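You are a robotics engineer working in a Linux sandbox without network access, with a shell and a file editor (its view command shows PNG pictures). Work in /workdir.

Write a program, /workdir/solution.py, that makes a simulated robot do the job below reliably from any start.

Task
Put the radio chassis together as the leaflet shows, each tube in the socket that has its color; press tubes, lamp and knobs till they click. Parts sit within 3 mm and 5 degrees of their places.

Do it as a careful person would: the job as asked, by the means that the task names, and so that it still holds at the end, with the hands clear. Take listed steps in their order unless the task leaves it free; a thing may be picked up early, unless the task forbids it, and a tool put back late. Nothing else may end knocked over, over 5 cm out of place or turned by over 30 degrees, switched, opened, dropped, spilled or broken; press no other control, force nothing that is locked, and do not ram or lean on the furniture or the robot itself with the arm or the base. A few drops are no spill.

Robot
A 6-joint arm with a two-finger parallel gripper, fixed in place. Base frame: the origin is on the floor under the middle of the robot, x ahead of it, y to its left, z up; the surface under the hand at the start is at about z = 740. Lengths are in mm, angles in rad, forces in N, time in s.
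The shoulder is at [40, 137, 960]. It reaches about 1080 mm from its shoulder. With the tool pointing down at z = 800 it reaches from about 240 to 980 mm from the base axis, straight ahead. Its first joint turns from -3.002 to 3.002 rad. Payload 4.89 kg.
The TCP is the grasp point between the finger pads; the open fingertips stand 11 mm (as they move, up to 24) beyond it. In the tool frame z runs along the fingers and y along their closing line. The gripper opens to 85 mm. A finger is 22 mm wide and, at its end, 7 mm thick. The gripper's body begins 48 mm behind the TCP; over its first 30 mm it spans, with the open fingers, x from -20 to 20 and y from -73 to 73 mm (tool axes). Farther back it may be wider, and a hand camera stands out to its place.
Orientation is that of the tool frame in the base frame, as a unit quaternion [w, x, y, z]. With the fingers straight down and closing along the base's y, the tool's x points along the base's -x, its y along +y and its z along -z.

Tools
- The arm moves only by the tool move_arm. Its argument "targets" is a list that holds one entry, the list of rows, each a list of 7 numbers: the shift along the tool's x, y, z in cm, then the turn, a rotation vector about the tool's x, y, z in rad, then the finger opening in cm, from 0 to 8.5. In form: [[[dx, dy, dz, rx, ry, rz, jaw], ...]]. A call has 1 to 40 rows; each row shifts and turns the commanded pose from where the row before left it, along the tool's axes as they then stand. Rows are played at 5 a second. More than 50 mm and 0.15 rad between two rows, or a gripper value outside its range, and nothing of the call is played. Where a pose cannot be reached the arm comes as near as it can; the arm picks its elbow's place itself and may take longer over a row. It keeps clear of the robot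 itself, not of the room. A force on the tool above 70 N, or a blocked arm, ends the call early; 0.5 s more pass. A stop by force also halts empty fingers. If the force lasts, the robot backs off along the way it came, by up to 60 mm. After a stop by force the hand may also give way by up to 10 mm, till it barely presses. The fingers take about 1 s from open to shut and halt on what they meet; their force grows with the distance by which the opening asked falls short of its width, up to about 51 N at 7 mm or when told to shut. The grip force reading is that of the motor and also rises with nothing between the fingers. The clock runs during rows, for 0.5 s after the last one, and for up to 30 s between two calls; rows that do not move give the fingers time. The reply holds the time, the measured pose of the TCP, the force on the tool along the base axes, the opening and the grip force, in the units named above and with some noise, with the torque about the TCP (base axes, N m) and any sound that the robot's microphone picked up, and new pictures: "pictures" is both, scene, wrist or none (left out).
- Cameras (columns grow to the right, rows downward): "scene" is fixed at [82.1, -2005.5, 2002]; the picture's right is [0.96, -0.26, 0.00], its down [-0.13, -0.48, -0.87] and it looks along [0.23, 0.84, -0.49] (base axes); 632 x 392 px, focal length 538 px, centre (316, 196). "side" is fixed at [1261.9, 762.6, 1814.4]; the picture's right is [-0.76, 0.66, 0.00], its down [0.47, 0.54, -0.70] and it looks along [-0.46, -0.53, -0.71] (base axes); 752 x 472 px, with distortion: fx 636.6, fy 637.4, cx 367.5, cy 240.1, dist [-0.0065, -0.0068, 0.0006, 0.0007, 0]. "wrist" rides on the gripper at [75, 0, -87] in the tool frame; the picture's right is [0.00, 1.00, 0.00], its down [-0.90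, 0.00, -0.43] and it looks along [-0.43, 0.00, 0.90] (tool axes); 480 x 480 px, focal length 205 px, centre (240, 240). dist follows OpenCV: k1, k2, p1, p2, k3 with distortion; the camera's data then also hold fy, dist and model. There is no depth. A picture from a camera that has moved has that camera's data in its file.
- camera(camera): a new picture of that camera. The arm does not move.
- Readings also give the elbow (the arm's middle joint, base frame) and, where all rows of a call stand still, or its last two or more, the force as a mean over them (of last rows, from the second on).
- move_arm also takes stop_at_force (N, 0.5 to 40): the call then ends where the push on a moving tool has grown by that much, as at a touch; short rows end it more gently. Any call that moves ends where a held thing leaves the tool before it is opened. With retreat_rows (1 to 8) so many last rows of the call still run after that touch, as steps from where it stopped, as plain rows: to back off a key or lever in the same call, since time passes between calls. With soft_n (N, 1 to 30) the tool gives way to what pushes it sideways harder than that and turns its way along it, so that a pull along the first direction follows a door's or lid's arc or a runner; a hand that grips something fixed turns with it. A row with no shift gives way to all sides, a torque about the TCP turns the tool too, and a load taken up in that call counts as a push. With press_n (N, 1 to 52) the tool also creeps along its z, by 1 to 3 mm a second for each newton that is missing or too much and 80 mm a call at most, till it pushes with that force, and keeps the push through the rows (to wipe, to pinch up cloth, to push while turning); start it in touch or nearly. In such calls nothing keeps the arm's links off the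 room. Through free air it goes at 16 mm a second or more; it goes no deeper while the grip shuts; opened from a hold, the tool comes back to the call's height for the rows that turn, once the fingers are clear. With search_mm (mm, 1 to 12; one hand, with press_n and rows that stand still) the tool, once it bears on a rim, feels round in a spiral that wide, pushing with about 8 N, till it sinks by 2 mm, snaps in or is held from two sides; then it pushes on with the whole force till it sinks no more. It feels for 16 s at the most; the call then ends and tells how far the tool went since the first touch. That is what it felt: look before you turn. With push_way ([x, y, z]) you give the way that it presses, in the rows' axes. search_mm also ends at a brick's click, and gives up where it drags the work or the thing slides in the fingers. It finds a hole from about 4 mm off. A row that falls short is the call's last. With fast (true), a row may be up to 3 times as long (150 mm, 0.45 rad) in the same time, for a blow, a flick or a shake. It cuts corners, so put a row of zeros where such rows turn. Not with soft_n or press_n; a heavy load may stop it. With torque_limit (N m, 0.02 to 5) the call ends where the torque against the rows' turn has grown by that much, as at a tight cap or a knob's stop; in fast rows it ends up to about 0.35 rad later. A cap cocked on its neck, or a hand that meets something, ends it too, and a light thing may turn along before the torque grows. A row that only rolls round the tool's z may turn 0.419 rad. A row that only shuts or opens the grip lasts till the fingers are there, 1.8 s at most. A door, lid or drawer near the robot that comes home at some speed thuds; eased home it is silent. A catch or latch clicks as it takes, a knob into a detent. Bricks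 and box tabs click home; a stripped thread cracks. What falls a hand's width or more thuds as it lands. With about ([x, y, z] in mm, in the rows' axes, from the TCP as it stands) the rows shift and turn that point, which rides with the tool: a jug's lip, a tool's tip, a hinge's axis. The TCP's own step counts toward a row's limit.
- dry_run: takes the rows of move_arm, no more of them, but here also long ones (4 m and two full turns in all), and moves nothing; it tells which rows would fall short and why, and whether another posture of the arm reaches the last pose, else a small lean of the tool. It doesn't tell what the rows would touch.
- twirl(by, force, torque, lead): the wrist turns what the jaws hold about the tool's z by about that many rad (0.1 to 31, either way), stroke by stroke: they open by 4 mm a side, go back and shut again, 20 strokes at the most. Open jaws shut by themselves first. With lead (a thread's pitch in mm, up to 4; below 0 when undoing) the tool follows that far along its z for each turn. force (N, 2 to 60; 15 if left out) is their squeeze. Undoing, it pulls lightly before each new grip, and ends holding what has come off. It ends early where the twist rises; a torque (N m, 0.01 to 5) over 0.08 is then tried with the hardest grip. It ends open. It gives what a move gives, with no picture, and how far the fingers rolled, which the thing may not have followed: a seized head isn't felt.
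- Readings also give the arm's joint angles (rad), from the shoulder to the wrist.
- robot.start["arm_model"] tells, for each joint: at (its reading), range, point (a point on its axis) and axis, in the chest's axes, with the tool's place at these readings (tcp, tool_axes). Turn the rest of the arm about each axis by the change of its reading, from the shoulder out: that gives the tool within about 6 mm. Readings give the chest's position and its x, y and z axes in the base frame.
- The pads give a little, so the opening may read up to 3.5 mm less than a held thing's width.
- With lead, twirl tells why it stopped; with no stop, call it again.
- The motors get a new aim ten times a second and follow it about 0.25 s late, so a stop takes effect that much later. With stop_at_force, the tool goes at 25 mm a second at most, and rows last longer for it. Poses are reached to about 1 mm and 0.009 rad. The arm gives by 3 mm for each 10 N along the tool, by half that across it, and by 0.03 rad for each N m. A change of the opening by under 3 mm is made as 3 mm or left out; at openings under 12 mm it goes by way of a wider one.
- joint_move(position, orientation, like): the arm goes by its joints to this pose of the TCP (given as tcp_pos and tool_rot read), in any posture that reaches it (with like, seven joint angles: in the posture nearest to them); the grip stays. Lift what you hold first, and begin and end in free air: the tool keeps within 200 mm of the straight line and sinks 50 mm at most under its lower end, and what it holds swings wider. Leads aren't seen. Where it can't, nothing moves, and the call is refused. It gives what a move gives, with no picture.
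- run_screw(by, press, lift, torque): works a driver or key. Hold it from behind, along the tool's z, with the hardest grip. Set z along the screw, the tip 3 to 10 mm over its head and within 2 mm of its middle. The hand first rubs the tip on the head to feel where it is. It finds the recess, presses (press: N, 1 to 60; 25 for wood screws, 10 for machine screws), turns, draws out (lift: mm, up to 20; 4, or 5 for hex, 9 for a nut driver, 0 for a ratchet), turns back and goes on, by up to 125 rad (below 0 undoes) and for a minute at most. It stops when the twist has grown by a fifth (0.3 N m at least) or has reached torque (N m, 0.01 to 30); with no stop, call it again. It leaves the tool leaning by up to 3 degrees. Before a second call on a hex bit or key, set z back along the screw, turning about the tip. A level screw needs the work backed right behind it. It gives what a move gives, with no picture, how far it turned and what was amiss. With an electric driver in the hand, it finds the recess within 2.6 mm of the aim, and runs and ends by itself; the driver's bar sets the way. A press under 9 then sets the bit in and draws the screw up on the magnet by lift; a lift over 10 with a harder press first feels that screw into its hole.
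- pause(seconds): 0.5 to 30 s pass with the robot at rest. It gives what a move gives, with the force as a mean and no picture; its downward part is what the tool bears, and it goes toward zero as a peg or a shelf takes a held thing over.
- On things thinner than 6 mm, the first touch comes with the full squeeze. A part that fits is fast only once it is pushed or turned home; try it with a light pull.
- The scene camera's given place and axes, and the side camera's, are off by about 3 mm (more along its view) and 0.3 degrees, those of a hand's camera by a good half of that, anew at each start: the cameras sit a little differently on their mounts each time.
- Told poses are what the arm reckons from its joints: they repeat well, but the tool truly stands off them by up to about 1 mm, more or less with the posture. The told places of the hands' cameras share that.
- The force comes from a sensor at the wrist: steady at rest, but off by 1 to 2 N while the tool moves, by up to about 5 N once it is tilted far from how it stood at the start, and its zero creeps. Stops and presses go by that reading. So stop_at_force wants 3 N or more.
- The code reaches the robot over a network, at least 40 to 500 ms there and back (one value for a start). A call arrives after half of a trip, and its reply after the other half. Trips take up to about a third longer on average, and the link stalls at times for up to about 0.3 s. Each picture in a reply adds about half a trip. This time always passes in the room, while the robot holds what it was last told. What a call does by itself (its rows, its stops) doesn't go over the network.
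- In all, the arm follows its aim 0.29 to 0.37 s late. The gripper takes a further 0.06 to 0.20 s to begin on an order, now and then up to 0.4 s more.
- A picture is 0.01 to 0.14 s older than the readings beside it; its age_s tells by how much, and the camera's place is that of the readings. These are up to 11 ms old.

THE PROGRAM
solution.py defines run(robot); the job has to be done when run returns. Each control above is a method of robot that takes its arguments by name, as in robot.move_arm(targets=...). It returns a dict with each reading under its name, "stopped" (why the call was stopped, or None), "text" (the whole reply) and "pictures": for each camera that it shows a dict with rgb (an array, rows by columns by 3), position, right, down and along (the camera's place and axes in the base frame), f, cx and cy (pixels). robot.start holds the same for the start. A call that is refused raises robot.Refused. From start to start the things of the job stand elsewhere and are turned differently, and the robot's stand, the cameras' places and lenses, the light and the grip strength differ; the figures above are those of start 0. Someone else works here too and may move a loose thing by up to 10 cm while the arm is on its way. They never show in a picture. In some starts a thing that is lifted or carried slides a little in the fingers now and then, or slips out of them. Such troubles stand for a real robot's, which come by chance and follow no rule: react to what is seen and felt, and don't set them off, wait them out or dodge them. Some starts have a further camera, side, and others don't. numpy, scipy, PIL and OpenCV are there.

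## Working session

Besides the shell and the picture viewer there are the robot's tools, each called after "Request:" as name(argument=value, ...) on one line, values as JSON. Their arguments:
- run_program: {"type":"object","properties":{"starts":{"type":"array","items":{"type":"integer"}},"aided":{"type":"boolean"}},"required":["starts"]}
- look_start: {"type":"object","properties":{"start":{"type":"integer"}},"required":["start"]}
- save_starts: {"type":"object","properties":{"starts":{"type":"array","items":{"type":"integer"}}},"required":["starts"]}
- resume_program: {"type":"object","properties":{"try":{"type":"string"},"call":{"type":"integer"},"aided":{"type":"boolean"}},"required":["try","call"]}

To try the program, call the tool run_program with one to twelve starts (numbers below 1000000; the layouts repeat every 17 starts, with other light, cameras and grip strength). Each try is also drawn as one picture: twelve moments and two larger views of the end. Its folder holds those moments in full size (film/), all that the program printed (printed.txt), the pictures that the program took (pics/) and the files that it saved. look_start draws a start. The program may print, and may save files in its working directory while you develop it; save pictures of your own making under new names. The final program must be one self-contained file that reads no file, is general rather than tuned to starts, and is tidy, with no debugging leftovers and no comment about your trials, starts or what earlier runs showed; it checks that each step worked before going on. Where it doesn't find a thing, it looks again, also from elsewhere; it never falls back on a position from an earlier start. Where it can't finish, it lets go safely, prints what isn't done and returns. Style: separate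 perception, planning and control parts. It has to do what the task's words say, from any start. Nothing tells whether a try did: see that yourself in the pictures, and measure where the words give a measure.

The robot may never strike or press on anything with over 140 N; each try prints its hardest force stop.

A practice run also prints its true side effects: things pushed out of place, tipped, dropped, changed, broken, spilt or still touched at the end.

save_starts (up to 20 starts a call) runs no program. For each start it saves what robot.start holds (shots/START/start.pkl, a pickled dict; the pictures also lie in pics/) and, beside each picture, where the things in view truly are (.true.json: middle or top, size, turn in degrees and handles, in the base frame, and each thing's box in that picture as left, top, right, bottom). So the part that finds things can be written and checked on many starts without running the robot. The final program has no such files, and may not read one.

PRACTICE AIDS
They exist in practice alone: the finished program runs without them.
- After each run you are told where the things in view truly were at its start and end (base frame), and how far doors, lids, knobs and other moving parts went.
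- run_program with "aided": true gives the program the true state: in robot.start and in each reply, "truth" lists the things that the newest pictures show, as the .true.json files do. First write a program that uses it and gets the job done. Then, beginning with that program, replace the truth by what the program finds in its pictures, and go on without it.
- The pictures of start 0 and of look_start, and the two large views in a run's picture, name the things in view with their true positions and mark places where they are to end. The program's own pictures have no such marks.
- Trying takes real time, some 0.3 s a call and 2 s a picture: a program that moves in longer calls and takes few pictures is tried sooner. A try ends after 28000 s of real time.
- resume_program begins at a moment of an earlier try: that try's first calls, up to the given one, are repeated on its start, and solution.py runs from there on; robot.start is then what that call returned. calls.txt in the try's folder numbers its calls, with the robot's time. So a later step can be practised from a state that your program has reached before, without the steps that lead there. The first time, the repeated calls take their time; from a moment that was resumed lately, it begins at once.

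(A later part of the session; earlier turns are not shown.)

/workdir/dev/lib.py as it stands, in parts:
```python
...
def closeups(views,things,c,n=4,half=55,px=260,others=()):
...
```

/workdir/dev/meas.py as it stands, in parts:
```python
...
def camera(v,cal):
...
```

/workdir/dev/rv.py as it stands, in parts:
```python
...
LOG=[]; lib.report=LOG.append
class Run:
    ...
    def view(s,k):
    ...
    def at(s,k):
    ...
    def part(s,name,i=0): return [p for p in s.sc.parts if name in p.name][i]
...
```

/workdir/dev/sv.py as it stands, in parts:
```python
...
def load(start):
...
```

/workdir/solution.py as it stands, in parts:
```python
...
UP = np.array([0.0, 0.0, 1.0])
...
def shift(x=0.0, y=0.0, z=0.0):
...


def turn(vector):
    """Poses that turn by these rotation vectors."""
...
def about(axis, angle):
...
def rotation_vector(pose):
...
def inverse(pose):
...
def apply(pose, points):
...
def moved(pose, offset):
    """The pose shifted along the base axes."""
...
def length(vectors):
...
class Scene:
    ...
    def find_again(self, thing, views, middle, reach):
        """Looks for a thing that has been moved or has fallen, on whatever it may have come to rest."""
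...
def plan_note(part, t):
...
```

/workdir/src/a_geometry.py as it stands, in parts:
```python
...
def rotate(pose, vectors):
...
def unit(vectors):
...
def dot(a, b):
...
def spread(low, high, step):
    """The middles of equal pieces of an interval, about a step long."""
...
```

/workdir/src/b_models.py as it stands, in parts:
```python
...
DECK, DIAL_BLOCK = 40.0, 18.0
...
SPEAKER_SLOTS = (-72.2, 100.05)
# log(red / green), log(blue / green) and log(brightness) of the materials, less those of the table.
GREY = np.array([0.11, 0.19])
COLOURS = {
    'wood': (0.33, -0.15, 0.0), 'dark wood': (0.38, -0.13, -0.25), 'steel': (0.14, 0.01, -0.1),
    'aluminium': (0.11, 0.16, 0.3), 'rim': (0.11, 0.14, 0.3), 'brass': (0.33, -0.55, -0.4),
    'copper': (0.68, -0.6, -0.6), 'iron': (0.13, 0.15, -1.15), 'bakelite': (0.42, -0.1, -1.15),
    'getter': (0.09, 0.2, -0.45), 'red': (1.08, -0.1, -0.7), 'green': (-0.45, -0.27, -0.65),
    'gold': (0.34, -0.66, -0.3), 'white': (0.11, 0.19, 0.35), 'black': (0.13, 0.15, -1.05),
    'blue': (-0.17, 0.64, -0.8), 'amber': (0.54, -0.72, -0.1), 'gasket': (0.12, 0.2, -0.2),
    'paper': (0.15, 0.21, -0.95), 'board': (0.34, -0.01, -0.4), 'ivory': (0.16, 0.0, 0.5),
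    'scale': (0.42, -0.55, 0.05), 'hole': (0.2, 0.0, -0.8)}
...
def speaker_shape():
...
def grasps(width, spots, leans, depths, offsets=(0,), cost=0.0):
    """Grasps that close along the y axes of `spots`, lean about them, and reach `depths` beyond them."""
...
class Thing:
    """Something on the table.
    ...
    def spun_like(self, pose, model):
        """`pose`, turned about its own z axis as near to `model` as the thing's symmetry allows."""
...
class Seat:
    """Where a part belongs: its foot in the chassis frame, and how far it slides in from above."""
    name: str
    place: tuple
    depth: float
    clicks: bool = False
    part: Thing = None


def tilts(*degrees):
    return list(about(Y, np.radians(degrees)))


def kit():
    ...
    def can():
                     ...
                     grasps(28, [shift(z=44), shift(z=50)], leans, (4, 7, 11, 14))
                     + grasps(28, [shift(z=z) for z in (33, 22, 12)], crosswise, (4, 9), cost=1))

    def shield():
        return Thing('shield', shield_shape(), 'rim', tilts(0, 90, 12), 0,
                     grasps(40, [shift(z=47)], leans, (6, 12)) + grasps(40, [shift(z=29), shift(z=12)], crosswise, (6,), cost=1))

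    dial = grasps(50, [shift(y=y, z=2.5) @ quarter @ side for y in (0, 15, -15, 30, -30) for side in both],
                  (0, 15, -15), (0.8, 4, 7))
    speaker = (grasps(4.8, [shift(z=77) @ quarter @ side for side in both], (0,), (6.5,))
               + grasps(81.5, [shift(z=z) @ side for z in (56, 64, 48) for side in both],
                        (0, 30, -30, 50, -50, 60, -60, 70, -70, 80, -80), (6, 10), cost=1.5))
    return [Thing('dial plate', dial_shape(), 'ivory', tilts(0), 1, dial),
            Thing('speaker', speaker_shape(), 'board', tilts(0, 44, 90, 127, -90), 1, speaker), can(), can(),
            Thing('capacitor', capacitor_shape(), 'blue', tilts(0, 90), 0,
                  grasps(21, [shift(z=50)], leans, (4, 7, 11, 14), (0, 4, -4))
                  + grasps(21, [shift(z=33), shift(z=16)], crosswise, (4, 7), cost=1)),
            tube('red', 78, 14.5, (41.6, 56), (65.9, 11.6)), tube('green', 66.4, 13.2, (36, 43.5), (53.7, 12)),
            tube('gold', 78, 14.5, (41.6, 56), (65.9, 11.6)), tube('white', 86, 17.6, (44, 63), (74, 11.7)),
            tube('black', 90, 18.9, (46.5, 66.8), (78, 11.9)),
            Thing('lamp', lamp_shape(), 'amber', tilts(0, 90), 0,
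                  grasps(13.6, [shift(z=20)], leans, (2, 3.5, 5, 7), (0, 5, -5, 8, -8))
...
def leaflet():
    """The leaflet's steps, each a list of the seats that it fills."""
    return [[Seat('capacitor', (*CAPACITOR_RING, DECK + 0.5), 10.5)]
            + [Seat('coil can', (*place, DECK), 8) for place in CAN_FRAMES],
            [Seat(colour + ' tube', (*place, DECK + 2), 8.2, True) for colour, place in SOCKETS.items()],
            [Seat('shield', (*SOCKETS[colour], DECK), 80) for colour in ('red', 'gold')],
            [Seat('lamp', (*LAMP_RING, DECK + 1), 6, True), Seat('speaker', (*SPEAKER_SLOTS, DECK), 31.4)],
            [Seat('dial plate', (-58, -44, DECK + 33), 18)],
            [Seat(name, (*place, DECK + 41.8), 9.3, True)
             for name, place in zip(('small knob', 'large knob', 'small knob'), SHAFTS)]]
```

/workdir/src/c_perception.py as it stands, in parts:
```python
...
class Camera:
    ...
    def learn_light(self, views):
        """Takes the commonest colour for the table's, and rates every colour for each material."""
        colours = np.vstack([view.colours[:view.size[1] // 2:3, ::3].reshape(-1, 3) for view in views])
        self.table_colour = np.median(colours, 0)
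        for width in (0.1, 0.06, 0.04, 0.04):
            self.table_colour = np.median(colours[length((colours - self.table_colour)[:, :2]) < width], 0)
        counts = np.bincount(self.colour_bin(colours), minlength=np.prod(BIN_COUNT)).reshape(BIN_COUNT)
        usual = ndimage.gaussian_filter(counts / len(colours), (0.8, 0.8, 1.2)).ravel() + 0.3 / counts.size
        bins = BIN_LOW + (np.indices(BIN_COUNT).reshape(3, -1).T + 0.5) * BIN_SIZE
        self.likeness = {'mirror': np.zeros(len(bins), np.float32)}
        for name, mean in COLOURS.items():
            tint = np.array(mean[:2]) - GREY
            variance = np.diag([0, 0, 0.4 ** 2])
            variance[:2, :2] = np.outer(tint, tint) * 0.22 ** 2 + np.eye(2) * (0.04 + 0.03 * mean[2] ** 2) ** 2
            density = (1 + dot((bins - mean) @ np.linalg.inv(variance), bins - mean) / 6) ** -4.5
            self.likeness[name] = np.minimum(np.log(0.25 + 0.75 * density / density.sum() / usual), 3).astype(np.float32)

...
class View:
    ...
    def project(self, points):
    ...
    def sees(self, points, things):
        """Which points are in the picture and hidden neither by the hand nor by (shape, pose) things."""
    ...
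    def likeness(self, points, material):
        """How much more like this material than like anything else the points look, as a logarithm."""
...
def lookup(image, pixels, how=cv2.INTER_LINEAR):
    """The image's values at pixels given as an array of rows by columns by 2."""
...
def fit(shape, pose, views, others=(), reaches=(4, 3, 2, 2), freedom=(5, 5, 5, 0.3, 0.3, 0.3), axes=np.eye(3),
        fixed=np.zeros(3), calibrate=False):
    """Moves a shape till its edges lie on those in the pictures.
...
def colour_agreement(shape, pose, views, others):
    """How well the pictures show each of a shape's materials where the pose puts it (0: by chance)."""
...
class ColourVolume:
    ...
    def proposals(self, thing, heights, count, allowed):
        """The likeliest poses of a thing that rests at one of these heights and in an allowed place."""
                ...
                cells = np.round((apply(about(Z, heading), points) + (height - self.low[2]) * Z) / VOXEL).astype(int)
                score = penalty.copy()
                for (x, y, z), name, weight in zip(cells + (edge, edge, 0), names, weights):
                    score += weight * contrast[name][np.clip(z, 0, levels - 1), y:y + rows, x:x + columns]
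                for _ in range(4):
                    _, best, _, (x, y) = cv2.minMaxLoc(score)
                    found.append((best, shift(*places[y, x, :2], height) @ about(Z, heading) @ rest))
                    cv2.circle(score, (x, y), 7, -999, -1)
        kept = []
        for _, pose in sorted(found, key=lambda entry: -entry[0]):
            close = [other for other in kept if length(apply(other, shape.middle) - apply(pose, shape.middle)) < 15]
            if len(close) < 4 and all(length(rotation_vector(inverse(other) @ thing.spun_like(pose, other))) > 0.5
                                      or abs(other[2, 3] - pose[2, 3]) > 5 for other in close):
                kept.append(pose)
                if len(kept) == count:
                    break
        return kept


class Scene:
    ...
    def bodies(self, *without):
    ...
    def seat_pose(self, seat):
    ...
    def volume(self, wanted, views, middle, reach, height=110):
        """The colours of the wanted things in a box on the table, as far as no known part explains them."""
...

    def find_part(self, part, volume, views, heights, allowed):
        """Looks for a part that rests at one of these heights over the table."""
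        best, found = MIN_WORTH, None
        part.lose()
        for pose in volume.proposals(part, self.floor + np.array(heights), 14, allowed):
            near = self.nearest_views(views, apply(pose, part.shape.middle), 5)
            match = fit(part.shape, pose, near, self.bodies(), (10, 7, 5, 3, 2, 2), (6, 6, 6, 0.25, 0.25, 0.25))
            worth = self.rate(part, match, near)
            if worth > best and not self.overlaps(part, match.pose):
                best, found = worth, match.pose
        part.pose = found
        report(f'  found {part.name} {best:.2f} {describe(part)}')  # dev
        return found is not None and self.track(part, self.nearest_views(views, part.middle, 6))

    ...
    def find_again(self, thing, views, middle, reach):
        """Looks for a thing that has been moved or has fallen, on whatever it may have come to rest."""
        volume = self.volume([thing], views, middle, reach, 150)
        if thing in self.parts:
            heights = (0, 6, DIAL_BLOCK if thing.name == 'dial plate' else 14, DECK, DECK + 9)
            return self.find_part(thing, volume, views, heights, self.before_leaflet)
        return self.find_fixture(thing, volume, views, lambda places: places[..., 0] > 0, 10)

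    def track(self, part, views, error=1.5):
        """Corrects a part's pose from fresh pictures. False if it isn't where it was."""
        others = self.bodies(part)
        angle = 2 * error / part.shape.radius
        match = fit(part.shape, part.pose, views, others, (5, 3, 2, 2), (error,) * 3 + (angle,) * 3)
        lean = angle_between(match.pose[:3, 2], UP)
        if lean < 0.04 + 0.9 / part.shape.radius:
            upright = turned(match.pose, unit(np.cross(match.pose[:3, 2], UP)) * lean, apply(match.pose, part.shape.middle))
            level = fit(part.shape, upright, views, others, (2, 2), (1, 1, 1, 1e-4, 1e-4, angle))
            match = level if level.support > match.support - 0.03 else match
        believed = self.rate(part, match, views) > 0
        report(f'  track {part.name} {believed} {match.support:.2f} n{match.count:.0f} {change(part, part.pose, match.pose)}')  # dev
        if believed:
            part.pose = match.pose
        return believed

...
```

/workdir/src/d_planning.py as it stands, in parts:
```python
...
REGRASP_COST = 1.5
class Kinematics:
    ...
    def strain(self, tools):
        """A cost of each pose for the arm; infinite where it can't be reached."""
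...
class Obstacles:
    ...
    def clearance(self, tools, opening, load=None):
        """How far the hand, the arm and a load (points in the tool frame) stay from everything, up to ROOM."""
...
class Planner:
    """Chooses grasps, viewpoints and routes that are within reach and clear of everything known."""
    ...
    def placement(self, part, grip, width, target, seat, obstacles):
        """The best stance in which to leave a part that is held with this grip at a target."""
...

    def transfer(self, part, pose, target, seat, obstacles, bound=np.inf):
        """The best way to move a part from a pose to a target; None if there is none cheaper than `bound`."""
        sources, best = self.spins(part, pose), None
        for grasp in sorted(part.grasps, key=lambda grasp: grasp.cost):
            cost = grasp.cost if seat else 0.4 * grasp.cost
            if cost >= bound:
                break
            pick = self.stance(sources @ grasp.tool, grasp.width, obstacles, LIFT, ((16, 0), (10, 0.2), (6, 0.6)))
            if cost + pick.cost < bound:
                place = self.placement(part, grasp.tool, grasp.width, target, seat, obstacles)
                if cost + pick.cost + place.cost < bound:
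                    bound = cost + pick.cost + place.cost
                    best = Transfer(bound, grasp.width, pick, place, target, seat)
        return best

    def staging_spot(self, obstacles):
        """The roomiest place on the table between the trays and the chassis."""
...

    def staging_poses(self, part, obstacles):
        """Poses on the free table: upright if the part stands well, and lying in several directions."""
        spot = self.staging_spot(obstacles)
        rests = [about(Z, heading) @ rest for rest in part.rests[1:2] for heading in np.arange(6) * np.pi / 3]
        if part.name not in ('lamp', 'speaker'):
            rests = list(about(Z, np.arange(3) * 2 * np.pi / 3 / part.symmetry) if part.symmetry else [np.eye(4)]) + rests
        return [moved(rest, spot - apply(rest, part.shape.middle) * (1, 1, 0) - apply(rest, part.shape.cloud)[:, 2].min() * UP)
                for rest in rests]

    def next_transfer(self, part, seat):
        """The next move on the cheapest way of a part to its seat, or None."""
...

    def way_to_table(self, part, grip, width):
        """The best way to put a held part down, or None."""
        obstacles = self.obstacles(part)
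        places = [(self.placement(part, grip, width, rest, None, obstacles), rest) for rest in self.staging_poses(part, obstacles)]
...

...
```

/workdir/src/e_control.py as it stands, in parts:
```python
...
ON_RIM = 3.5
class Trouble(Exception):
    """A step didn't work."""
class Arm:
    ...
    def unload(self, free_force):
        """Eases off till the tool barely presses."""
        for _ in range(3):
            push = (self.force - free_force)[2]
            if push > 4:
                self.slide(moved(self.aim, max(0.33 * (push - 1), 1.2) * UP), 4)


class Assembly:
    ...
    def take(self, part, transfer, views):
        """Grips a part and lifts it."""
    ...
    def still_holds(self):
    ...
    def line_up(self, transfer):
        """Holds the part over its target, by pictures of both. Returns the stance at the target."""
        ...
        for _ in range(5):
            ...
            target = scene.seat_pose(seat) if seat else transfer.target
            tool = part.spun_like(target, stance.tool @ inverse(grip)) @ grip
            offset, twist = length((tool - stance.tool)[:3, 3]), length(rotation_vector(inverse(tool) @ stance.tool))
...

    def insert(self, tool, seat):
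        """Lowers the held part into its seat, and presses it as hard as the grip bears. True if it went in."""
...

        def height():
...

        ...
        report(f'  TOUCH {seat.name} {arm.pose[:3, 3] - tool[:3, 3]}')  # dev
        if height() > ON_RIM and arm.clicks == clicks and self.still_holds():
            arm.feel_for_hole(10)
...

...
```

```bash
cd /workdir && ls -l --time-style=full-iso runs/013_start207/solution.py runs/013_*/views.pkl | awk '{print $7,$9}'; python - <<'E'
p='src/b_models.py'; s=open(p).read()
s=s.replace('''    """Where a part belongs: its foot in the chassis frame, and how far it slides in from above."""
    name: str
    place: tuple
    depth: float
    clicks: bool = False
''','''    """Where a part belongs: its foot in the chassis frame, and how far it slides in from above.

    `nudges` are the offsets along the chassis with which it is tried in turn. They are for a part
    that would swing in the fingers if the hand felt round for the hole.
    """
    name: str
    place: tuple
    depth: float
    clicks: bool = False
    nudges: tuple = (0, 0, 0)
''')
s=s.replace("Seat('speaker', (*SPEAKER_SLOTS, DECK), 31.4)]","\n             Seat('speaker', (*SPEAKER_SLOTS, DECK), 31.4, nudges=(0, 1.6, -1.6, 3.2, -3.2))]").replace("6, True), \n","6, True),\n")
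s=s.replace('''               + grasps(81.5,''','''               + grasps(4.8, [shift(y=30 * s, z=75) @ about(X, -s * angle) @ quarter @ side
                              for angle, s, side in product((0.5, 0.8, 1.05, 1.3), (-1, 1), both)], (0,), (6,), cost=3)
               + grasps(81.5,''')
s=s.replace("Thing('speaker', speaker_shape(), 'board', tilts(0, 44, 90, 127, -90), 1, speaker), can(), can(),","Thing('speaker', speaker_shape(), 'board', tilts(0, 44, 90, 127, -90) + on_side, 1, speaker), can(), can(),")
s=s.replace("    return [Thing('dial plate'","    on_side = list(about(Y, np.pi / 2) @ about(Z, np.radians([42, -42])))\n    return [Thing('dial plate'")
open(p,'w').write(s)
p='src/e_control.py'; s=open(p).read()
s=s.replace('''        for _ in range(3):
            stance = self.line_up(transfer)
            if self.insert(stance.tool, seat):''','''        for nudge in seat.nudges:
            stance = self.line_up(transfer)
            if self.insert(moved(stance.tool, nudge * scene.chassis.pose[:3, 1]), seat):''')
s=s.replace("        if height() > ON_RIM and arm.clicks == clicks and self.still_holds():","        if height() > ON_RIM and arm.clicks == clicks and self.still_holds() and not any(seat.nudges):")
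a=s.index("            tool = part.spun_like(target, stance.tool @ inverse(grip)) @ grip"); b=s.index("    def insert")
s=s[:a]+'''            previous, stance = stance.tool, self.planner.corrected(stance, part, grip, transfer.width, target, seat)
            if stance.tool is None:
                raise Trouble('it has slid too far in the fingers')
            if length((stance.tool - previous)[:3, 3]) < 2.5 and length(rotation_vector(inverse(previous) @ stance.tool)) < 0.04:
                return stance
        raise Trouble('it keeps shifting in the fingers')

'''+s[b:]
open(p,'w').write(s)
p='src/d_planning.py'; s=open(p).read()
s=s.replace('''    def transfer(self, part, pose''','''    def corrected(self, stance, part, grip, width, target, seat):
        """The stance adapted to a new grip and target. Where room is short, a slight tilt is let pass."""
        obstacles, pose = self.obstacles(part), stance.tool @ inverse(grip)
        goal = part.spun_like(target, pose)
        tools = [goal @ grip]
        if length(rotation_vector(inverse(goal) @ pose)) < 0.06:
            tools.append(moved(stance.tool, (goal - pose)[:3, 3]))
        for tool in tools:
            if obstacles.clearance(tool[None], stance.opening)[0] > 0.3 and np.isfinite(self.kinematics.strain(tool)):
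                return replace(stance, tool=tool)
        return self.placement(part, grip, width, target, seat, obstacles)

    def transfer(self, part, pose''')
open(p,'w').write(s)
E
cd dev; cat > t34.py <<'E'
from rv import *
R=Run(207); sc=R.at(107); p=R.part('speaker'); views=[R.view(k) for k in range(107,112)]
print(sc.find_again(p,views,np.array([607,-164,765.]),135+p.shape.radius),LOG[-2:])
pl=Planner(sc,R.start); seat=[s for s in sc.seats if s.name=='speaker'][0]
def tryit():
    t0=time.time(); t=pl.next_transfer(p,seat); LOG.clear()
    if t: plan_note(p,t)
    print(LOG, round(time.time()-t0,1))
tryit()
for r in p.rests[1:]:
    for h in (0,1.5,3,4.5):
        T=about(Z,h)@r; p.pose=moved(T,np.array([600,-160,sc.floor])-apply(T,p.shape.middle)*(1,1,0)-apply(T,p.shape.cloud)[:,2].min()*UP); tryit()
E
python t34.py | cut -c1-170
```

```text
11:21:15.892584323 runs/013_start207/solution.py
11:49:32.118182987 runs/013_start207/views.pkl
11:45:05.614171747 runs/013_start209/views.pkl
11:51:21.582187604 runs/013_start212/views.pkl
11:44:12.526169507 runs/013_start213/views.pkl
False ['  found speaker 0.55 none']Traceback (most recent call last):
  File "/workdir/dev/t34.py", line 9, in <module>
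    tryit()
    ~~~~~^^
  File "/workdir/dev/t34.py", line 6, in tryit
    t0=time.time(); t=pl.next_transfer(p,seat); LOG.clear()
                      ~~~~~~~~~~~~~~~~^^^^^^^^
  File "/workdir/src/d_planning.py", line 214, in next_transfer
    best = self.transfer(part, part.pose, goal, seat, obstacles)
  File "/workdir/src/d_planning.py", line 182, in transfer
    sources, best = self.spins(part, pose), None
                    ~~~~~~~~~~^^^^^^^^^^^^
  File "/workdir/src/d_planning.py", line 138, in spins
    return pose @ about(Z, np.arange(part.symmetry) * 2 * np.pi / part.symmetry)
           ~~~~~^~~~~~~~~~~~~~~~~~~~~~~~~~~~~~~~~~~~~~~~~~~~~~~~~~~~~~~~~~~~~~~~
ValueError: matmul: Input operand 0 does not have enough dimensions (has 0, gufunc core with signature (n?,k),(k,m?)->(n?,m?) requires 1)
```

```bash
cd /workdir/dev; cat > t35.py <<'E'
from rv import *
R=Run(207); sc=R.at(107); p=R.part('speaker'); views=[R.view(k) for k in range(107,112)]; p.pose=None
res=[]
for i,r in enumerate(p.rests):
    for h in np.arange(24)*np.pi/12:
        T=about(Z,h)@r; T=moved(T,np.array([602,-163,sc.floor])-apply(T,p.shape.middle)*(1,1,0)-apply(T,p.shape.cloud)[:,2].min()*UP)
        m=fit(p.shape,T,views,sc.bodies(),(16,12,10,7,5,3,2,2),(9,9,6,.25,.25,.25)); res.append((m.support,i,h,m))
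res.sort(key=lambda e:-e[0])
for s,i,h,m in res[:4]: print(round(s,2),i,round(h,2),'down in part',-m.pose[2,:3],apply(m.pose,p.shape.middle),apply(m.pose,p.shape.cloud)[:,2].min()-sc.floor,colour_agreement(p.shape,m.pose,views,[]))
vol=sc.volume([p],views,np.array([607,-164,765.]),135+p.shape.radius,150)
for T in vol.proposals(p,sc.floor+np.array((0,6,14,DECK,DECK+9)),14,sc.before_leaflet):
    m=fit(p.shape,T,views,sc.bodies(),(10,7,5,3,2,2),(6,6,6,.25,.25,.25)); print(-T[2,:3],apply(T,p.shape.middle),np.degrees(length(rotation_vector(inverse(T)@res[0][3].pose))).round(),round(m.support,2))
cv2.imwrite('/workdir/v.png',np.hstack(closeups(views,[(p.shape,res[0][3].pose)],apply(res[0][3].pose,p.shape.middle),5,70,300))[...,::-1])
E
python t35.py
```

```text
0.75 1 4.45 down in part [ 0.66  0.   -0.75] [ 601.82 -163.13  764.14] -2.158904886644109 -0.3144147316743533
0.75 1 4.71 down in part [ 0.66  0.   -0.75] [ 601.82 -163.13  764.14] -2.1526329455122095 -0.3152053694015236
0.75 1 4.97 down in part [ 0.66  0.   -0.75] [ 601.83 -163.13  764.14] -2.1615626357802284 -0.3209659014646852
0.75 1 3.93 down in part [ 0.66  0.   -0.75] [ 601.8  -163.12  764.14] -2.160637267748598 -0.32167216829767603
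[ 0.74 -0.67 -0.  ] [ 421.72 -289.28  810.04] 97.0 0.08
[ 0.69 -0.   -0.72] [ 421.72 -314.28  813.41] 111.0 0.11
[ 0.74  0.67 -0.  ] [ 411.72 -279.28  810.04] 132.0 0.13
[ 0.69 -0.   -0.72] [ 416.72 -299.28  804.41] 119.0 0.13
[ 0.74 -0.67 -0.  ] [ 411.72 -306.78  801.04] 97.0 0.09
[ 0.74  0.67 -0.  ] [ 446.72 -359.28  810.04] 168.0 0.16
[ 0.74 -0.67 -0.  ] [ 411.72 -326.78  801.04] 66.0 0.11
[ 0.69 -0.   -0.72] [ 419.22 -346.78  813.41] 85.0 0.2
[-0. -0. -1.] [ 411.72 -311.78  823.42] 139.0 0.18
[ 0.69 -0.   -0.72] [ 419.22 -334.28  813.41] 119.0 0.11
[ 0.8 -0.   0.6] [ 414.22 -304.28  798.35] 94.0 0.08
[ 0.69 -0.   -0.72] [ 411.72 -274.28  813.41] 171.0 0.12
[ 0.74  0.67 -0.  ] [ 411.72 -354.28  810.04] 148.0 0.23
[ 0.74  0.67 -0.  ] [ 414.22 -319.28  810.04] 177.0 0.13
```

View /workdir/v.png

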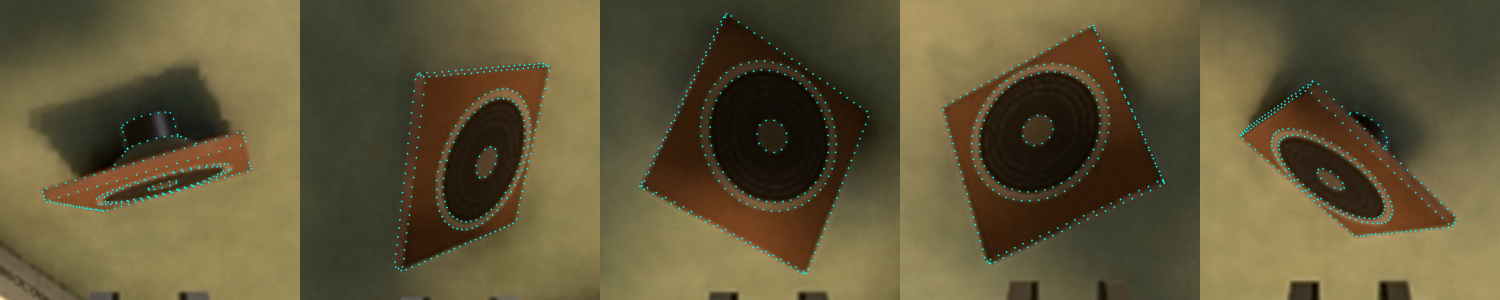

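```bash
cd /workdir/dev; cat > t36.py <<'E'
"""colour statistics of all materials over the recorded runs"""
from rv import *
import collections
S=collections.defaultdict(list)
def sample(sc,p,v,tag):
    sh=p.shape; P=apply(p.pose,sh.points); N=rotate(p.pose,sh.normals); seen=dot(N,unit(v.pose[:3,3]-P))>0.45
    if length(v.pose[:3,3]-p.middle)>300: return
    seen[seen]=v.sees(P[seen],sc.bodies())
    for nm in set(sh.colours[seen]):
        m=seen&(sh.colours==nm)
        if m.sum()>=6 and nm!='mirror':
            c=lookup(v.colours,v.project(P[m])[None])[0]; S[(nm,p.name.split()[-1])].append((*(np.median(c,0)-sc.camera.table_colour),v.likeness(P[m],nm).mean(),tag))
for d in sorted(glob.glob('/workdir/runs/01[123]_*/views.pkl')):
    R=Run(d.split('/')[-2]); sc=R.at('s'); tag=int(d.split('start')[1].split('/')[0]); print(tag,sc.camera.table_colour)
    for k in range(R.d['surveyed'][0]):
        for p in sc.parts:
            if p.pose is not None: sample(sc,p,R.view(k),tag)
for k in sorted(S):
    A=np.array(S[k]); print(f'{k[0]:9} {k[1]:9} n{len(A):4}',np.array(COLOURS[k[0]]),np.median(A[:,:3],0),'sd',A[:,:3].std(0),'like',np.percentile(A[:,3],[10,50]))
S.clear(); R=Run(207); sc=R.at(107); p=R.part('speaker'); T=about(Z,4.71)@p.rests[1]; T=moved(T,np.array([602,-163,sc.floor])-apply(T,p.shape.middle)*(1,1,0)-apply(T,p.shape.cloud)[:,2].min()*UP); views=[R.view(k) for k in range(107,112)]
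p.pose=fit(p.shape,T,views,[],(16,12,10,7,5,3,2,2),(9,9,6,.25,.25,.25)).pose
for v in views: sample(sc,p,v,0)
for k in S: print(k,np.array(S[k])[:,:4].mean(0))
E
python t36.py
```

```text
102 [ 0.06 -0.39  4.39]
205 [ 0.09 -0.43  4.36]
207 [ 0.08 -0.41  4.46]
212 [ 0.05 -0.39  4.53]
207 [ 0.09 -0.41  4.47]
209 [ 0.06 -0.38  4.45]
212 [ 0.05 -0.39  4.53]
213 [ 0.07 -0.4   4.35]
aluminium capacitor n  52 [0.11 0.16 0.3 ] [0.1  0.14 0.01] sd [0.02 0.03 0.37] like [0.33 1.26]
amber     lamp      n  27 [ 0.54 -0.72 -0.1 ] [ 0.52 -0.71 -0.23] sd [0.04 0.17 0.26] like [1.58 2.36]
bakelite  knob      n  62 [ 0.42 -0.1  -1.15] [ 0.37 -0.07 -0.78] sd [0.08 0.11 0.43] like [0.56 1.64]
bakelite  tube      n  87 [ 0.42 -0.1  -1.15] [ 0.48 -0.09 -1.52] sd [0.14 0.1  0.52] like [0.46 1.45]
black     tube      n  39 [ 0.13  0.15 -1.05] [ 0.13  0.1  -1.03] sd [0.05 0.06 0.14] like [0.96 2.1 ]
blue      capacitor n  25 [-0.17  0.64 -0.8 ] [-0.28  0.72 -1.17] sd [0.09 0.1  0.28] like [2.36 2.64]
board     speaker   n  42 [ 0.34 -0.01 -0.4 ] [ 0.39 -0.08 -0.26] sd [0.02 0.04 0.17] like [1.53 2.2 ]
brass     knob      n  62 [ 0.33 -0.55 -0.4 ] [ 0.31 -0.57 -0.16] sd [0.05 0.18 0.42] like [1.7  2.38]
brass     lamp      n  27 [ 0.33 -0.55 -0.4 ] [ 0.35 -0.65 -0.63] sd [0.05 0.15 0.29] like [1.96 2.48]
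brass     tube      n  46 [ 0.33 -0.55 -0.4 ] [ 0.3  -0.45 -0.56] sd [0.03 0.1  0.3 ] like [1.39 2.77]
copper    can       n  57 [ 0.68 -0.6  -0.6 ] [ 0.66 -0.53 -0.55] sd [0.09 0.17 0.57] like [1.24 2.82]
gasket    speaker   n  13 [ 0.12  0.2  -0.2 ] [0.17 0.11 0.11] sd [0.02 0.03 0.13] like [0.24 0.51]
getter    tube      n 168 [ 0.09  0.2  -0.45] [ 0.08  0.19 -0.53] sd [0.03 0.04 0.24] like [1.59 2.05]
gold      tube      n  43 [ 0.34 -0.66 -0.3 ] [ 0.33 -0.74 -0.72] sd [0.04 0.11 0.28] like [2.67 2.92]
green     tube      n  23 [-0.45 -0.27 -0.65] [-0.52 -0.25 -0.77] sd [0.08 0.06 0.26] like [1.75 2.46]
hole      can       n  45 [ 0.2  0.  -0.8] [ 0.35 -0.05 -1.02] sd [0.09 0.12 0.5 ] like [-0.75  1.21]
hole      plate     n  60 [ 0.2  0.  -0.8] [ 0.3  -0.25 -0.73] sd [0.04 0.07 0.18] like [-0.84 -0.41]
iron      speaker   n  35 [ 0.13  0.15 -1.15] [ 0.2  -0.02 -1.3 ] sd [0.05 0.06 0.21] like [0.49 1.  ]
ivory     plate     n  60 [0.16 0.   0.5 ] [ 0.16 -0.01  0.48] sd [0.01 0.02 0.13] like [1.14 1.76]
paper     speaker   n  13 [ 0.15  0.21 -0.95] [ 0.15  0.17 -0.85] sd [0.01 0.02 0.1 ] like [2.46 2.76]
red       tube      n  31 [ 1.08 -0.1  -0.7 ] [ 1.09 -0.08 -0.94] sd [0.11 0.15 0.25] like [1.32 1.78]
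rim       shield    n  72 [0.11 0.14 0.3 ] [ 0.08  0.16 -0.06] sd [0.04 0.07 0.48] like [0.01 0.95]
scale     plate     n  60 [ 0.42 -0.55  0.05] [ 0.4  -0.49  0.02] sd [0.01 0.07 0.16] like [2.47 2.92]
steel     speaker   n  20 [ 0.14  0.01 -0.1 ] [ 0.11 -0.19 -0.86] sd [0.01 0.04 0.11] like [-0.71 -0.53]
white     tube      n  31 [0.11 0.19 0.35] [0.08 0.2  0.17] sd [0.04 0.08 0.21] like [0.35 1.14]
(np.str_('board'), 'speaker') [ 0.38 -0.17 -0.82  0.34]
(np.str_('gasket'), 'speaker') [ 0.17  0.01 -0.67 -1.23]
(np.str_('paper'), 'speaker') [ 0.18 -0.02 -1.53  0.11]
(np.str_('steel'), 'speaker') [ 0.02  0.05 -1.02 -0.08]
(np.str_('iron'), 'speaker') [ 0.05  0.15 -1.25  1.75]
```

```bash
cd /workdir && cat dev/t22.py | head -40; python - <<'E'
p='src/c_perception.py'; s=open(p).read()
s=s.replace('''            density = (1 + dot((bins - mean) @ np.linalg.inv(variance), bins - mean) / 6) ** -4.5
''','''            density = sum(share * (1 + dot(offset @ np.linalg.inv(variance), offset) / 6) ** -4.5
                          for share, offset in ((1, bins - mean), (0.35, bins - mean - SHADE)))
''')
s=s.replace("- apply(pose, shape.middle)) < 15]\n            if len(close) < 4","- apply(pose, shape.middle)) < spacing]\n            if len(close) < 4")
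s=s.replace("        kept = []\n","        kept, spacing = [], np.clip(0.6 * shape.radius, 15, 40)\n")
s=s.replace("def find_part(self, part, volume, views, heights, allowed):","def find_part(self, part, volume, views, heights, allowed, count=14):")
s=s.replace("self.floor + np.array(heights), 14, allowed)","self.floor + np.array(heights), count, allowed)")
s=s.replace("views, heights, self.before_leaflet)","views, heights, self.before_leaflet, 40)")
s=s.replace('''        match = fit(part.shape, part.pose, views, others, (5, 3, 2, 2), (error,) * 3 + (angle,) * 3)
''','''        match = fit(part.shape, part.pose, views, others, (5, 3, 2, 2), (error,) * 3 + (angle,) * 3)
        if match.support < 0.5 and len(views) > 1:
            wider = fit(part.shape, part.pose, views, others, (14, 10, 7, 5, 3, 2, 2), (6, 6, 6, 0.25, 0.25, 0.25))
            match = wider if wider.support > max(match.support + 0.1, 0.45) else match
''')
open(p,'w').write(s)
p='src/b_models.py'; s=open(p).read()
s=s.replace("GREY = np.array([0.11, 0.19])\n","# SHADE is added to these on a face that gets only reflected light.\nGREY, SHADE = np.array([0.11, 0.19]), np.array([0.02, -0.17, -0.55])\n")
s=s.replace("'blue': (-0.17, 0.64, -0.8)","'blue': (-0.23, 0.69, -0.9)").replace("'board': (0.34, -0.01, -0.4)","'board': (0.37, -0.04, -0.3)").replace("'gasket': (0.12, 0.2, -0.2)","'gasket': (0.15, 0.15, -0.05)")
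s=s.replace("'bakelite': (0.42, -0.1, -1.15)","'bakelite': (0.42, -0.06, -1.05)")
open(p,'w').write(s)
E
cd dev; python t34.py | cut -c1-170
```

```text
"""replays the survey of recorded runs"""
from rv import *
import resource
for name in sys.argv[1:]:
    t=time.time(); r=Run(name); sc=r.sc; st=r.d['surveyed'][1]; n=28 if name=='102' else 30; V=[r.view(k) for k in range(n)]; LOG.clear()
    sc.find_fixture(sc.chassis,sc.volume([sc.chassis],V[:9],*TABLE_AREA),V[:9],lambda p:p[...,0]>0); sc.calibrate(V[:n-14])
    vol=sc.volume(sc.trays,V[:n-14],*TABLE_AREA,40)
    for tr in sc.trays: sc.find_fixture(tr,vol,V[:n-14],sc.clear_of_fixtures,10); sc.adjust_tray(tr,V)
    sc.find_parts(V)
    for tr in sc.trays: sc.adjust_tray(tr,V)
    print(name,'%.0fs'%(time.time()-t),resource.getrusage(0).ru_maxrss//1024,'floor %.1f'%sc.floor,[l.split('[')[0][8:] for l in LOG if 'found' in l and float(l.split('[')[0].replace('none','').split()[-1])<0.8],[l[2:] for l in LOG[:5] if 'adjust' not in l])
    print('  ',[(x.name,round(length(x.middle-apply(p,x.shape.middle)),1)) for x,p in zip((sc.chassis,*sc.trays,*sc.parts),st['poses']) if x.pose is not None and x.name not in('coil can','shield','small knob') and length(x.middle-apply(p,x.shape.middle))>1.5])
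True ['  found speaker 0.91 [ 601.8 -163.1  764.2] tilt 41.1 az -115 yaw -115.3', '  track speaker True 0.75 n1186 foot [ 0.   0.  -0.1] deg [ 0. -0. -0.]']
['PLAN speaker [ 601.8 -163.1  764.1] tilt 41.1 az -115 yaw -115.3 lean 41>0 seat cost 1.5 open 21 w 5'] 0.0
['PLAN speaker [ 600.  -160.   764.4] tilt 44.0 az 0 yaw 0.0 lean 44>0 seat cost 1.7 open 21 w 5'] 0.2
['PLAN speaker [ 600.  -160.   764.4] tilt 44.0 az 86 yaw 85.9 lean 44>0 seat cost 1.7 open 85 w 82'] 0.1
['PLAN speaker [ 600.  -160.   764.4] tilt 44.0 az 172 yaw 171.9 lean 44>0 seat cost 1.6 open 21 w 5'] 0.1
['PLAN speaker [ 600.  -160.   764.4] tilt 44.0 az -102 yaw -102.2 lean 44>0 seat cost 1.6 open 21 w 5'] 0.1
['PLAN speaker [ 600.  -160.   756.9] tilt 90.0 az 0 yaw 0.0 lean 30>60 seat cost 4.4 open 85 w 82'] 0.8
['PLAN speaker [ 600.  -160.   756.9] tilt 90.0 az 86 yaw 85.9 lean 60>30 seat cost 2.5 open 85 w 82'] 0.2
['PLAN speaker [ 600.  -160.   756.9] tilt 90.0 az 172 yaw 171.9 lean 40>50 seat cost 3.2 open 85 w 82'] 0.3
['PLAN speaker [ 600.  -160.   756.9] tilt 90.0 az -102 yaw -102.2 lean 60>30 seat cost 2.5 open 85 w 82'] 0.2
[] 1.5
['PLAN speaker [ 600.  -160.   758.4] tilt 127.0 az 86 yaw -94.1 lean 57>26 stage cost 5.6 open 85 w 82'] 2.4
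['PLAN speaker [ 600.  -160.   758.4] tilt 127.0 az 172 yaw -8.1 lean 47>36 stage cost 5.6 open 85 w 82'] 1.8
['PLAN speaker [ 600.  -160.   758.4] tilt 127.0 az -102 yaw 77.8 lean 57>26 stage cost 5.5 open 85 w 82'] 2.7
[] 2.0
[] 2.1
[] 1.7
[] 1.8
['PLAN speaker [ 600. -160.  761.] tilt 90.0 az 0 yaw 90.0 lean 55>60 seat cost 6.3 open 21 w 5'] 2.2
['PLAN speaker [ 600. -160.  761.] tilt 90.0 az 86 yaw 175.9 lean 61>46 seat cost 5.8 open 21 w 5'] 2.2
['PLAN speaker [ 600. -160.  761.] tilt 90.0 az 172 yaw -98.1 lean 71>29 seat cost 5.4 open 21 w 5'] 2.0
['PLAN speaker [ 600. -160.  761.] tilt 90.0 az -102 yaw -12.2 lean 71>29 seat cost 5.4 open 21 w 5'] 2.2
['PLAN speaker [ 600. -160.  761.] tilt 90.0 az 0 yaw -90.0 lean 50>79 stage cost 8.8 open 21 w 5'] 1.9
['PLAN speaker [ 600. -160.  761.] tilt 90.0 az 86 yaw -4.1 lean 71>29 seat cost 5.2 open 21 w 5'] 1.9
['PLAN speaker [ 600. -160.  761.] tilt 90.0 az 172 yaw 81.9 lean 61>46 seat cost 5.6 open 21 w 5'] 1.8
['PLAN speaker [ 600. -160.  761.] tilt 90.0 az -102 yaw 167.8 lean 71>29 seat cost 5.2 open 21 w 5'] 1.8
```

```bash
cd /workdir && python - <<'E'
import json,glob
for s in range(17):
    T={}
    for f in glob.glob(f'shots/{s}/**/*.true.json',recursive=True):
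        d=json.load(open(f)); d=d if isinstance(d,list) else d.get('things',d)
        for t in d:
            m=t.get('middle'); 
            if m: T[(t['name'],round(m[0]/5),round(m[1]/5))]=t
    def f(n): return ' '.join(f"{t['middle'][2]-740:.0f}" for k,t in sorted(T.items()) if n in k[0])
    sp=[t for k,t in T.items() if 'speaker' in k[0]]; dl=[t for k,t in T.items() if 'dial plate' in k[0]]; ch=[t for k,t in T.items() if 'chassis' in k[0]]
    print(s,'ch',ch[0]['middle'][:2] if ch else '', '| spk',f('speaker'),sp[0].get('size') if sp and sp[0]['middle'][2]<780 else '','| dial',f('dial plate'),'| knob',f('knob'),'| shield',f('shield'),'| can',f('can'),'| cap',f('capac'),'| lamp',f('lamp'),'| tube',f('radio tube'))
E
```

```text
0 ch  | spk   | dial  | knob  | shield  | can  | cap  | lamp  | tube 
1 ch  | spk   | dial  | knob  | shield  | can  | cap  | lamp  | tube 
2 ch  | spk   | dial  | knob  | shield  | can  | cap  | lamp  | tube 
3 ch  | spk   | dial  | knob  | shield  | can  | cap  | lamp  | tube 
4 ch  | spk   | dial  | knob  | shield  | can  | cap  | lamp  | tube 
5 ch  | spk   | dial  | knob  | shield  | can  | cap  | lamp  | tube 
6 ch  | spk   | dial  | knob  | shield  | can  | cap  | lamp  | tube 
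7 ch  | spk   | dial  | knob  | shield  | can  | cap  | lamp  | tube 
8 ch  | spk   | dial  | knob  | shield  | can  | cap  | lamp  | tube 
9 ch  | spk   | dial  | knob  | shield  | can  | cap  | lamp  | tube 
10 ch  | spk   | dial  | knob  | shield  | can  | cap  | lamp  | tube 
11 ch  | spk   | dial  | knob  | shield  | can  | cap  | lamp  | tube 
12 ch  | spk   | dial  | knob  | shield  | can  | cap  | lamp  | tube 
13 ch  | spk   | dial  | knob  | shield  | can  | cap  | lamp  | tube 
14 ch  | spk   | dial  | knob  | shield  | can  | cap  | lamp  | tube 
15 ch  | spk   | dial  | knob  | shield  | can  | cap  | lamp  | tube 
16 ch  | spk   | dial  | knob  | shield  | can  | cap  | lamp  | tube 
```

```bash
cd /workdir && ls shots/3 shots/3/* | head -20; f=$(ls shots/3/pics/*scene*.true.json shots/3/*scene*.true.json 2>/dev/null | head -1); head -c 700 $f
```

```text
shots/3/start.pkl

shots/3:
pics
start.pkl

shots/3/pics:
000_scene.json
000_scene.png
000_scene.true.json
000_side.json
000_side.png
000_side.true.json
000_wrist.json
000_wrist.png
000_wrist.true.json
{"time_s": 0.0, "things": [{"name": "radio chassis", "centre": [804.0, -167.0, 785.0], "size": [300.0, 180.0, 91.0], "yaw": -90.0, "tilt": 0, "foot_top_z": [740.0, 831.0], "box": [173, 161, 297, 267]}, {"name": "tube shield", "centre": [489.0, 160.0, 772.0], "size": [41.0, 39.0, 58.0], "yaw": 31.0, "tilt": 11, "foot_top_z": [739.0, 806.0], "box": [392, 191, 411, 217]}, {"name": "coil can", "centre": [524.0, -520.0, 776.0], "size": [28.0, 28.0, 60.0], "yaw": -143.0, "tilt": 0, "foot_top_z": [746.0, 806.0], "box": [218, 91, 230, 111]}, {"name": "tube shield", "centre": [517.0, 84.0, 775.0], "size": [41.0, 39.0, 58.0], "yaw": -100.0, "tilt": 0, "foot_top_z": [746.0, 804.0], "box": [365, 182, 38
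```

```bash
cd /workdir && python - <<'E'
import json,glob
for s in range(17):
    T={}
    for f in glob.glob(f'shots/{s}/pics/*.true.json'):
        for t in json.load(open(f))['things']: T[(t['name'],*t['centre'])]=t
    def f(n): return ' '.join(f"{t['tilt']}" for k,t in sorted(T.items()) if n in k[0])
    ch=[t for k,t in T.items() if 'chassis' in k[0]]
    print(s,'ch',[int(x) for x in ch[0]['centre'][:2]],int(ch[0]['yaw']), '| spk',f('speaker'),'| dial',f('dial plate'),'| knob',f('knob'),'| shield',f('shield'),'| can',f('can'),'| cap',f('capac'),'| lamp',f('lamp'),'| tube',f('radio tube'))
E
```

```text
0 ch [784, -60] -89 | spk 2 | dial 0 | knob 0 20 | shield 14 14 | can 0 0 | cap 0 | lamp 90 | tube 0 88 0 88 0
1 ch [788, -166] -95 | spk 2 | dial 0 | knob 0 17 | shield 0 0 | can 90 0 | cap 0 | lamp 90 | tube 0 88 0 0 84
2 ch [780, -160] -95 | spk 2 | dial 0 | knob 19 0 | shield 0 11 | can 0 0 | cap 0 | lamp 90 | tube 0 0 0 88 90
3 ch [804, -167] -90 | spk 127 | dial 0 | knob 17 30 | shield 11 0 | can 0 90 | cap 0 | lamp 90 | tube 0 0 89 0 84
4 ch [857, -102] -94 | spk 2 | dial 0 | knob 19 18 | shield 0 0 | can 0 0 | cap 0 | lamp 90 | tube 0 0 89 0 90
5 ch [947, -60] -94 | spk 2 | dial 0 | knob 0 0 | shield 0 0 | can 90 0 | cap 0 | lamp 90 | tube 98 0 89 0 0
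6 ch [896, -63] -90 | spk 2 | dial 0 | knob 0 20 | shield 0 10 | can 0 0 | cap 0 | lamp 90 | tube 0 88 97 0 0
7 ch [899, -115] -91 | spk 2 | dial 0 | knob 14 21 | shield 0 0 | can 0 0 | cap 0 | lamp 90 | tube 0 88 0 0 90
8 ch [847, -3] -92 | spk 2 | dial 0 | knob 13 0 | shield 12 0 | can 90 0 | cap 0 | lamp 103 | tube 90 0 89 88 90
9 ch [939, -58] -87 | spk 2 | dial 0 | knob 15 0 | shield 0 0 | can 0 0 | cap 0 | lamp 90 | tube 0 88 89 88 0
10 ch [822, -68] -87 | spk 2 | dial 0 | knob 0 0 | shield 13 0 | can 0 0 | cap 0 | lamp 90 | tube 0 88 0 0 90
11 ch [799, -212] -86 | spk 127 | dial 0 | knob 0 26 | shield 0 0 | can 90 0 | cap 0 | lamp 90 | tube 0 0 89 88 0
12 ch [819, -116] -93 | spk 2 | dial 0 | knob 16 0 | shield 14 9 | can 0 0 | cap 0 | lamp 90 | tube 0 0 89 0 84
13 ch [887, -13] -93 | spk 2 | dial 0 | knob 0 0 | shield 11 0 | can 0 90 | cap 0 | lamp 90 | tube 0 0 97 0 90
14 ch [795, -113] -84 | spk 2 | dial 0 | knob 0 0 | shield 0 0 | can 90 0 | cap 0 | lamp 0 | tube 0 88 89 88 0
15 ch [769, -161] -95 | spk 2 | dial 0 | knob 0 0 | shield 12 0 | can 0 90 | cap 0 | lamp 90 | tube 92 88 0 88 0
16 ch [951, -123] -90 | spk 2 | dial 0 | knob 0 22 | shield 0 0 | can 0 0 | cap 0 | lamp 90 | tube 0 88 0 88 0
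```

```bash
cd /workdir && python - <<'E'
p='src/d_planning.py'; s=open(p).read()
a=s.index("    def staging_poses"); b=s.index("    def way_to_table")
s=s[:a]+'''    def staging_poses(self, part, obstacles, rests=None):
        """Poses on the free table in several directions: in these rests, or else in those that are easy to take."""
        spot, poses = self.staging_spot(obstacles), []
        for rest in rests or part.rests[1 if part.name in ('lamp', 'speaker') else 0:2]:
            turns = part.symmetry if abs(rest[2, 2]) > 0.999 else 1
            poses += list(about(Z, spread(0, 2 * np.pi / turns, 1.05 if turns == 1 else 0.5)) @ rest) if turns else [rest]
        return [moved(pose, spot - apply(pose, part.shape.middle) * (1, 1, 0) - apply(pose, part.shape.cloud)[:, 2].min() * UP)
                for pose in poses]

    def first_transfer(self, part, pose, seat, obstacles, stages, bound=np.inf):
        """The first move on the cheapest way to the seat that passes one pose of each stage at most."""
        best = self.transfer(part, pose, self.scene.seat_pose(seat), seat, obstacles, bound)
        for rest in stages[0] if stages else ():
            left = (best.cost if best else bound) - REGRASP_COST
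            first = self.transfer(part, pose, rest, None, obstacles, left)
            onward = first and self.first_transfer(part, rest, seat, obstacles, stages[1:], left - first.cost)
            if onward:
                best = replace(first, cost=first.cost + onward.cost + REGRASP_COST)
        return best

    def next_transfer(self, part, seat):
        """The next move on the way of a part to its seat, or None."""
        obstacles = self.obstacles(part)
        easy, every = (self.staging_poses(part, obstacles, rests) for rests in (None, part.rests))
        return (self.first_transfer(part, part.pose, seat, obstacles, [easy])
                or self.first_transfer(part, part.pose, seat, obstacles, [every, easy]))

'''+s[b:]
open(p,'w').write(s)
p='src/b_models.py'; s=open(p).read()
s=s.replace("(0, 15, -15), (0.8, 4, 7))","(0, 15, -15), (-0.6, 0.8, 4, 7))")
s=s.replace("(0, 30, -30, 50, -50, 60, -60, 70, -70, 80, -80), (6, 10), cost=1.5))","(0, 30, -30, 50, -50, 60, -60, 70, -70, 80, -80, 105, -105), (6, 10), cost=1.5)\n               + [grasp for side, s in zip(both, (1, -1))\n                  for grasp in grasps(24.4, [shift(25.5, 0, 37) @ side], (45 * s, 60 * s), (1,), cost=8)])")
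open(p,'w').write(s)
E
cd dev; python t34.py | cut -c1-170 | sed -n '11,18p'; cat t12.py
```

```text
['PLAN speaker [ 600.  -160.   758.4] tilt 127.0 az 0 yaw 180.0 lean 22>15 stage cost 7.8 open 85 w 82'] 16.0
['PLAN speaker [ 600.  -160.   758.4] tilt 127.0 az 86 yaw -94.1 lean 57>26 stage cost 5.6 open 85 w 82'] 2.1
['PLAN speaker [ 600.  -160.   758.4] tilt 127.0 az 172 yaw -8.1 lean 47>36 stage cost 5.6 open 85 w 82'] 1.7
['PLAN speaker [ 600.  -160.   758.4] tilt 127.0 az -102 yaw 77.8 lean 57>26 stage cost 5.5 open 85 w 82'] 2.3
['PLAN speaker [ 600.  -160.   756.9] tilt 90.0 az 180 yaw 0.0 lean 45>45 stage cost 5.5 open 40 w 24'] 14.1
['PLAN speaker [ 600.  -160.   756.9] tilt 90.0 az -94 yaw 85.9 lean 45>45 stage cost 5.5 open 40 w 24'] 14.9
['PLAN speaker [ 600.  -160.   756.9] tilt 90.0 az -8 yaw 171.9 lean 45>45 stage cost 5.7 open 40 w 24'] 14.2
['PLAN speaker [ 600.  -160.   756.9] tilt 90.0 az 78 yaw -102.2 lean 45>45 stage cost 5.5 open 40 w 24'] 13.5
from t11 import *
def ang(t): return '%.0f'%np.degrees(np.arccos(min(1,-t[2,2])))
for s in STARTS[int(sys.argv[1])::2][:int(sys.argv[2])]:
    d,sc,V=scene_of(s); pl=Planner(sc,d['start']); t0=time.time(); out=[]
    for step in sc.steps:
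        for seat in step:
            ps=[p for p in sc.loose_parts() if p.name==seat.name and p.pose is not None]
            if not ps: out.append(seat.name+':none'); continue
            p=ps[0]; txt=seat.name.replace(' tube','').replace(' ','')[:6]+':'
            for k in range(4):
                t=time.time(); tr=pl.next_transfer(p,seat)
                if tr is None: txt+='FAIL(tilt %.0f)'%np.degrees(np.arccos(p.pose[2,2])); break
                grip=inverse(p.pose)@tr.pick.tool
                r=pl.route(moved(tr.pick.tool,35*UP),moved(tr.place.tool,((seat.depth if tr.seat else 0)+14)*UP),tr.width,p,grip)
                txt+=f"{ang(tr.pick.tool)}>{ang(tr.place.tool)}{'' if tr.seat else 'S'}{'' if r is not None else '(noroute)'}[{tr.cost:.1f}]"
                p.pose=tr.place.tool@inverse(grip)
                if tr.seat: break
            p.pose=sc.seat_pose(seat); seat.part=p; out.append(txt if 'FAIL' in txt or 'noroute' in txt or tr.cost>2 or 'S' in txt else '')
    print(s,s%17,'x%.0f'%sc.chassis.pose[0,3],'%.0fs'%(time.time()-t0),' '.join(out),flush=True)
```

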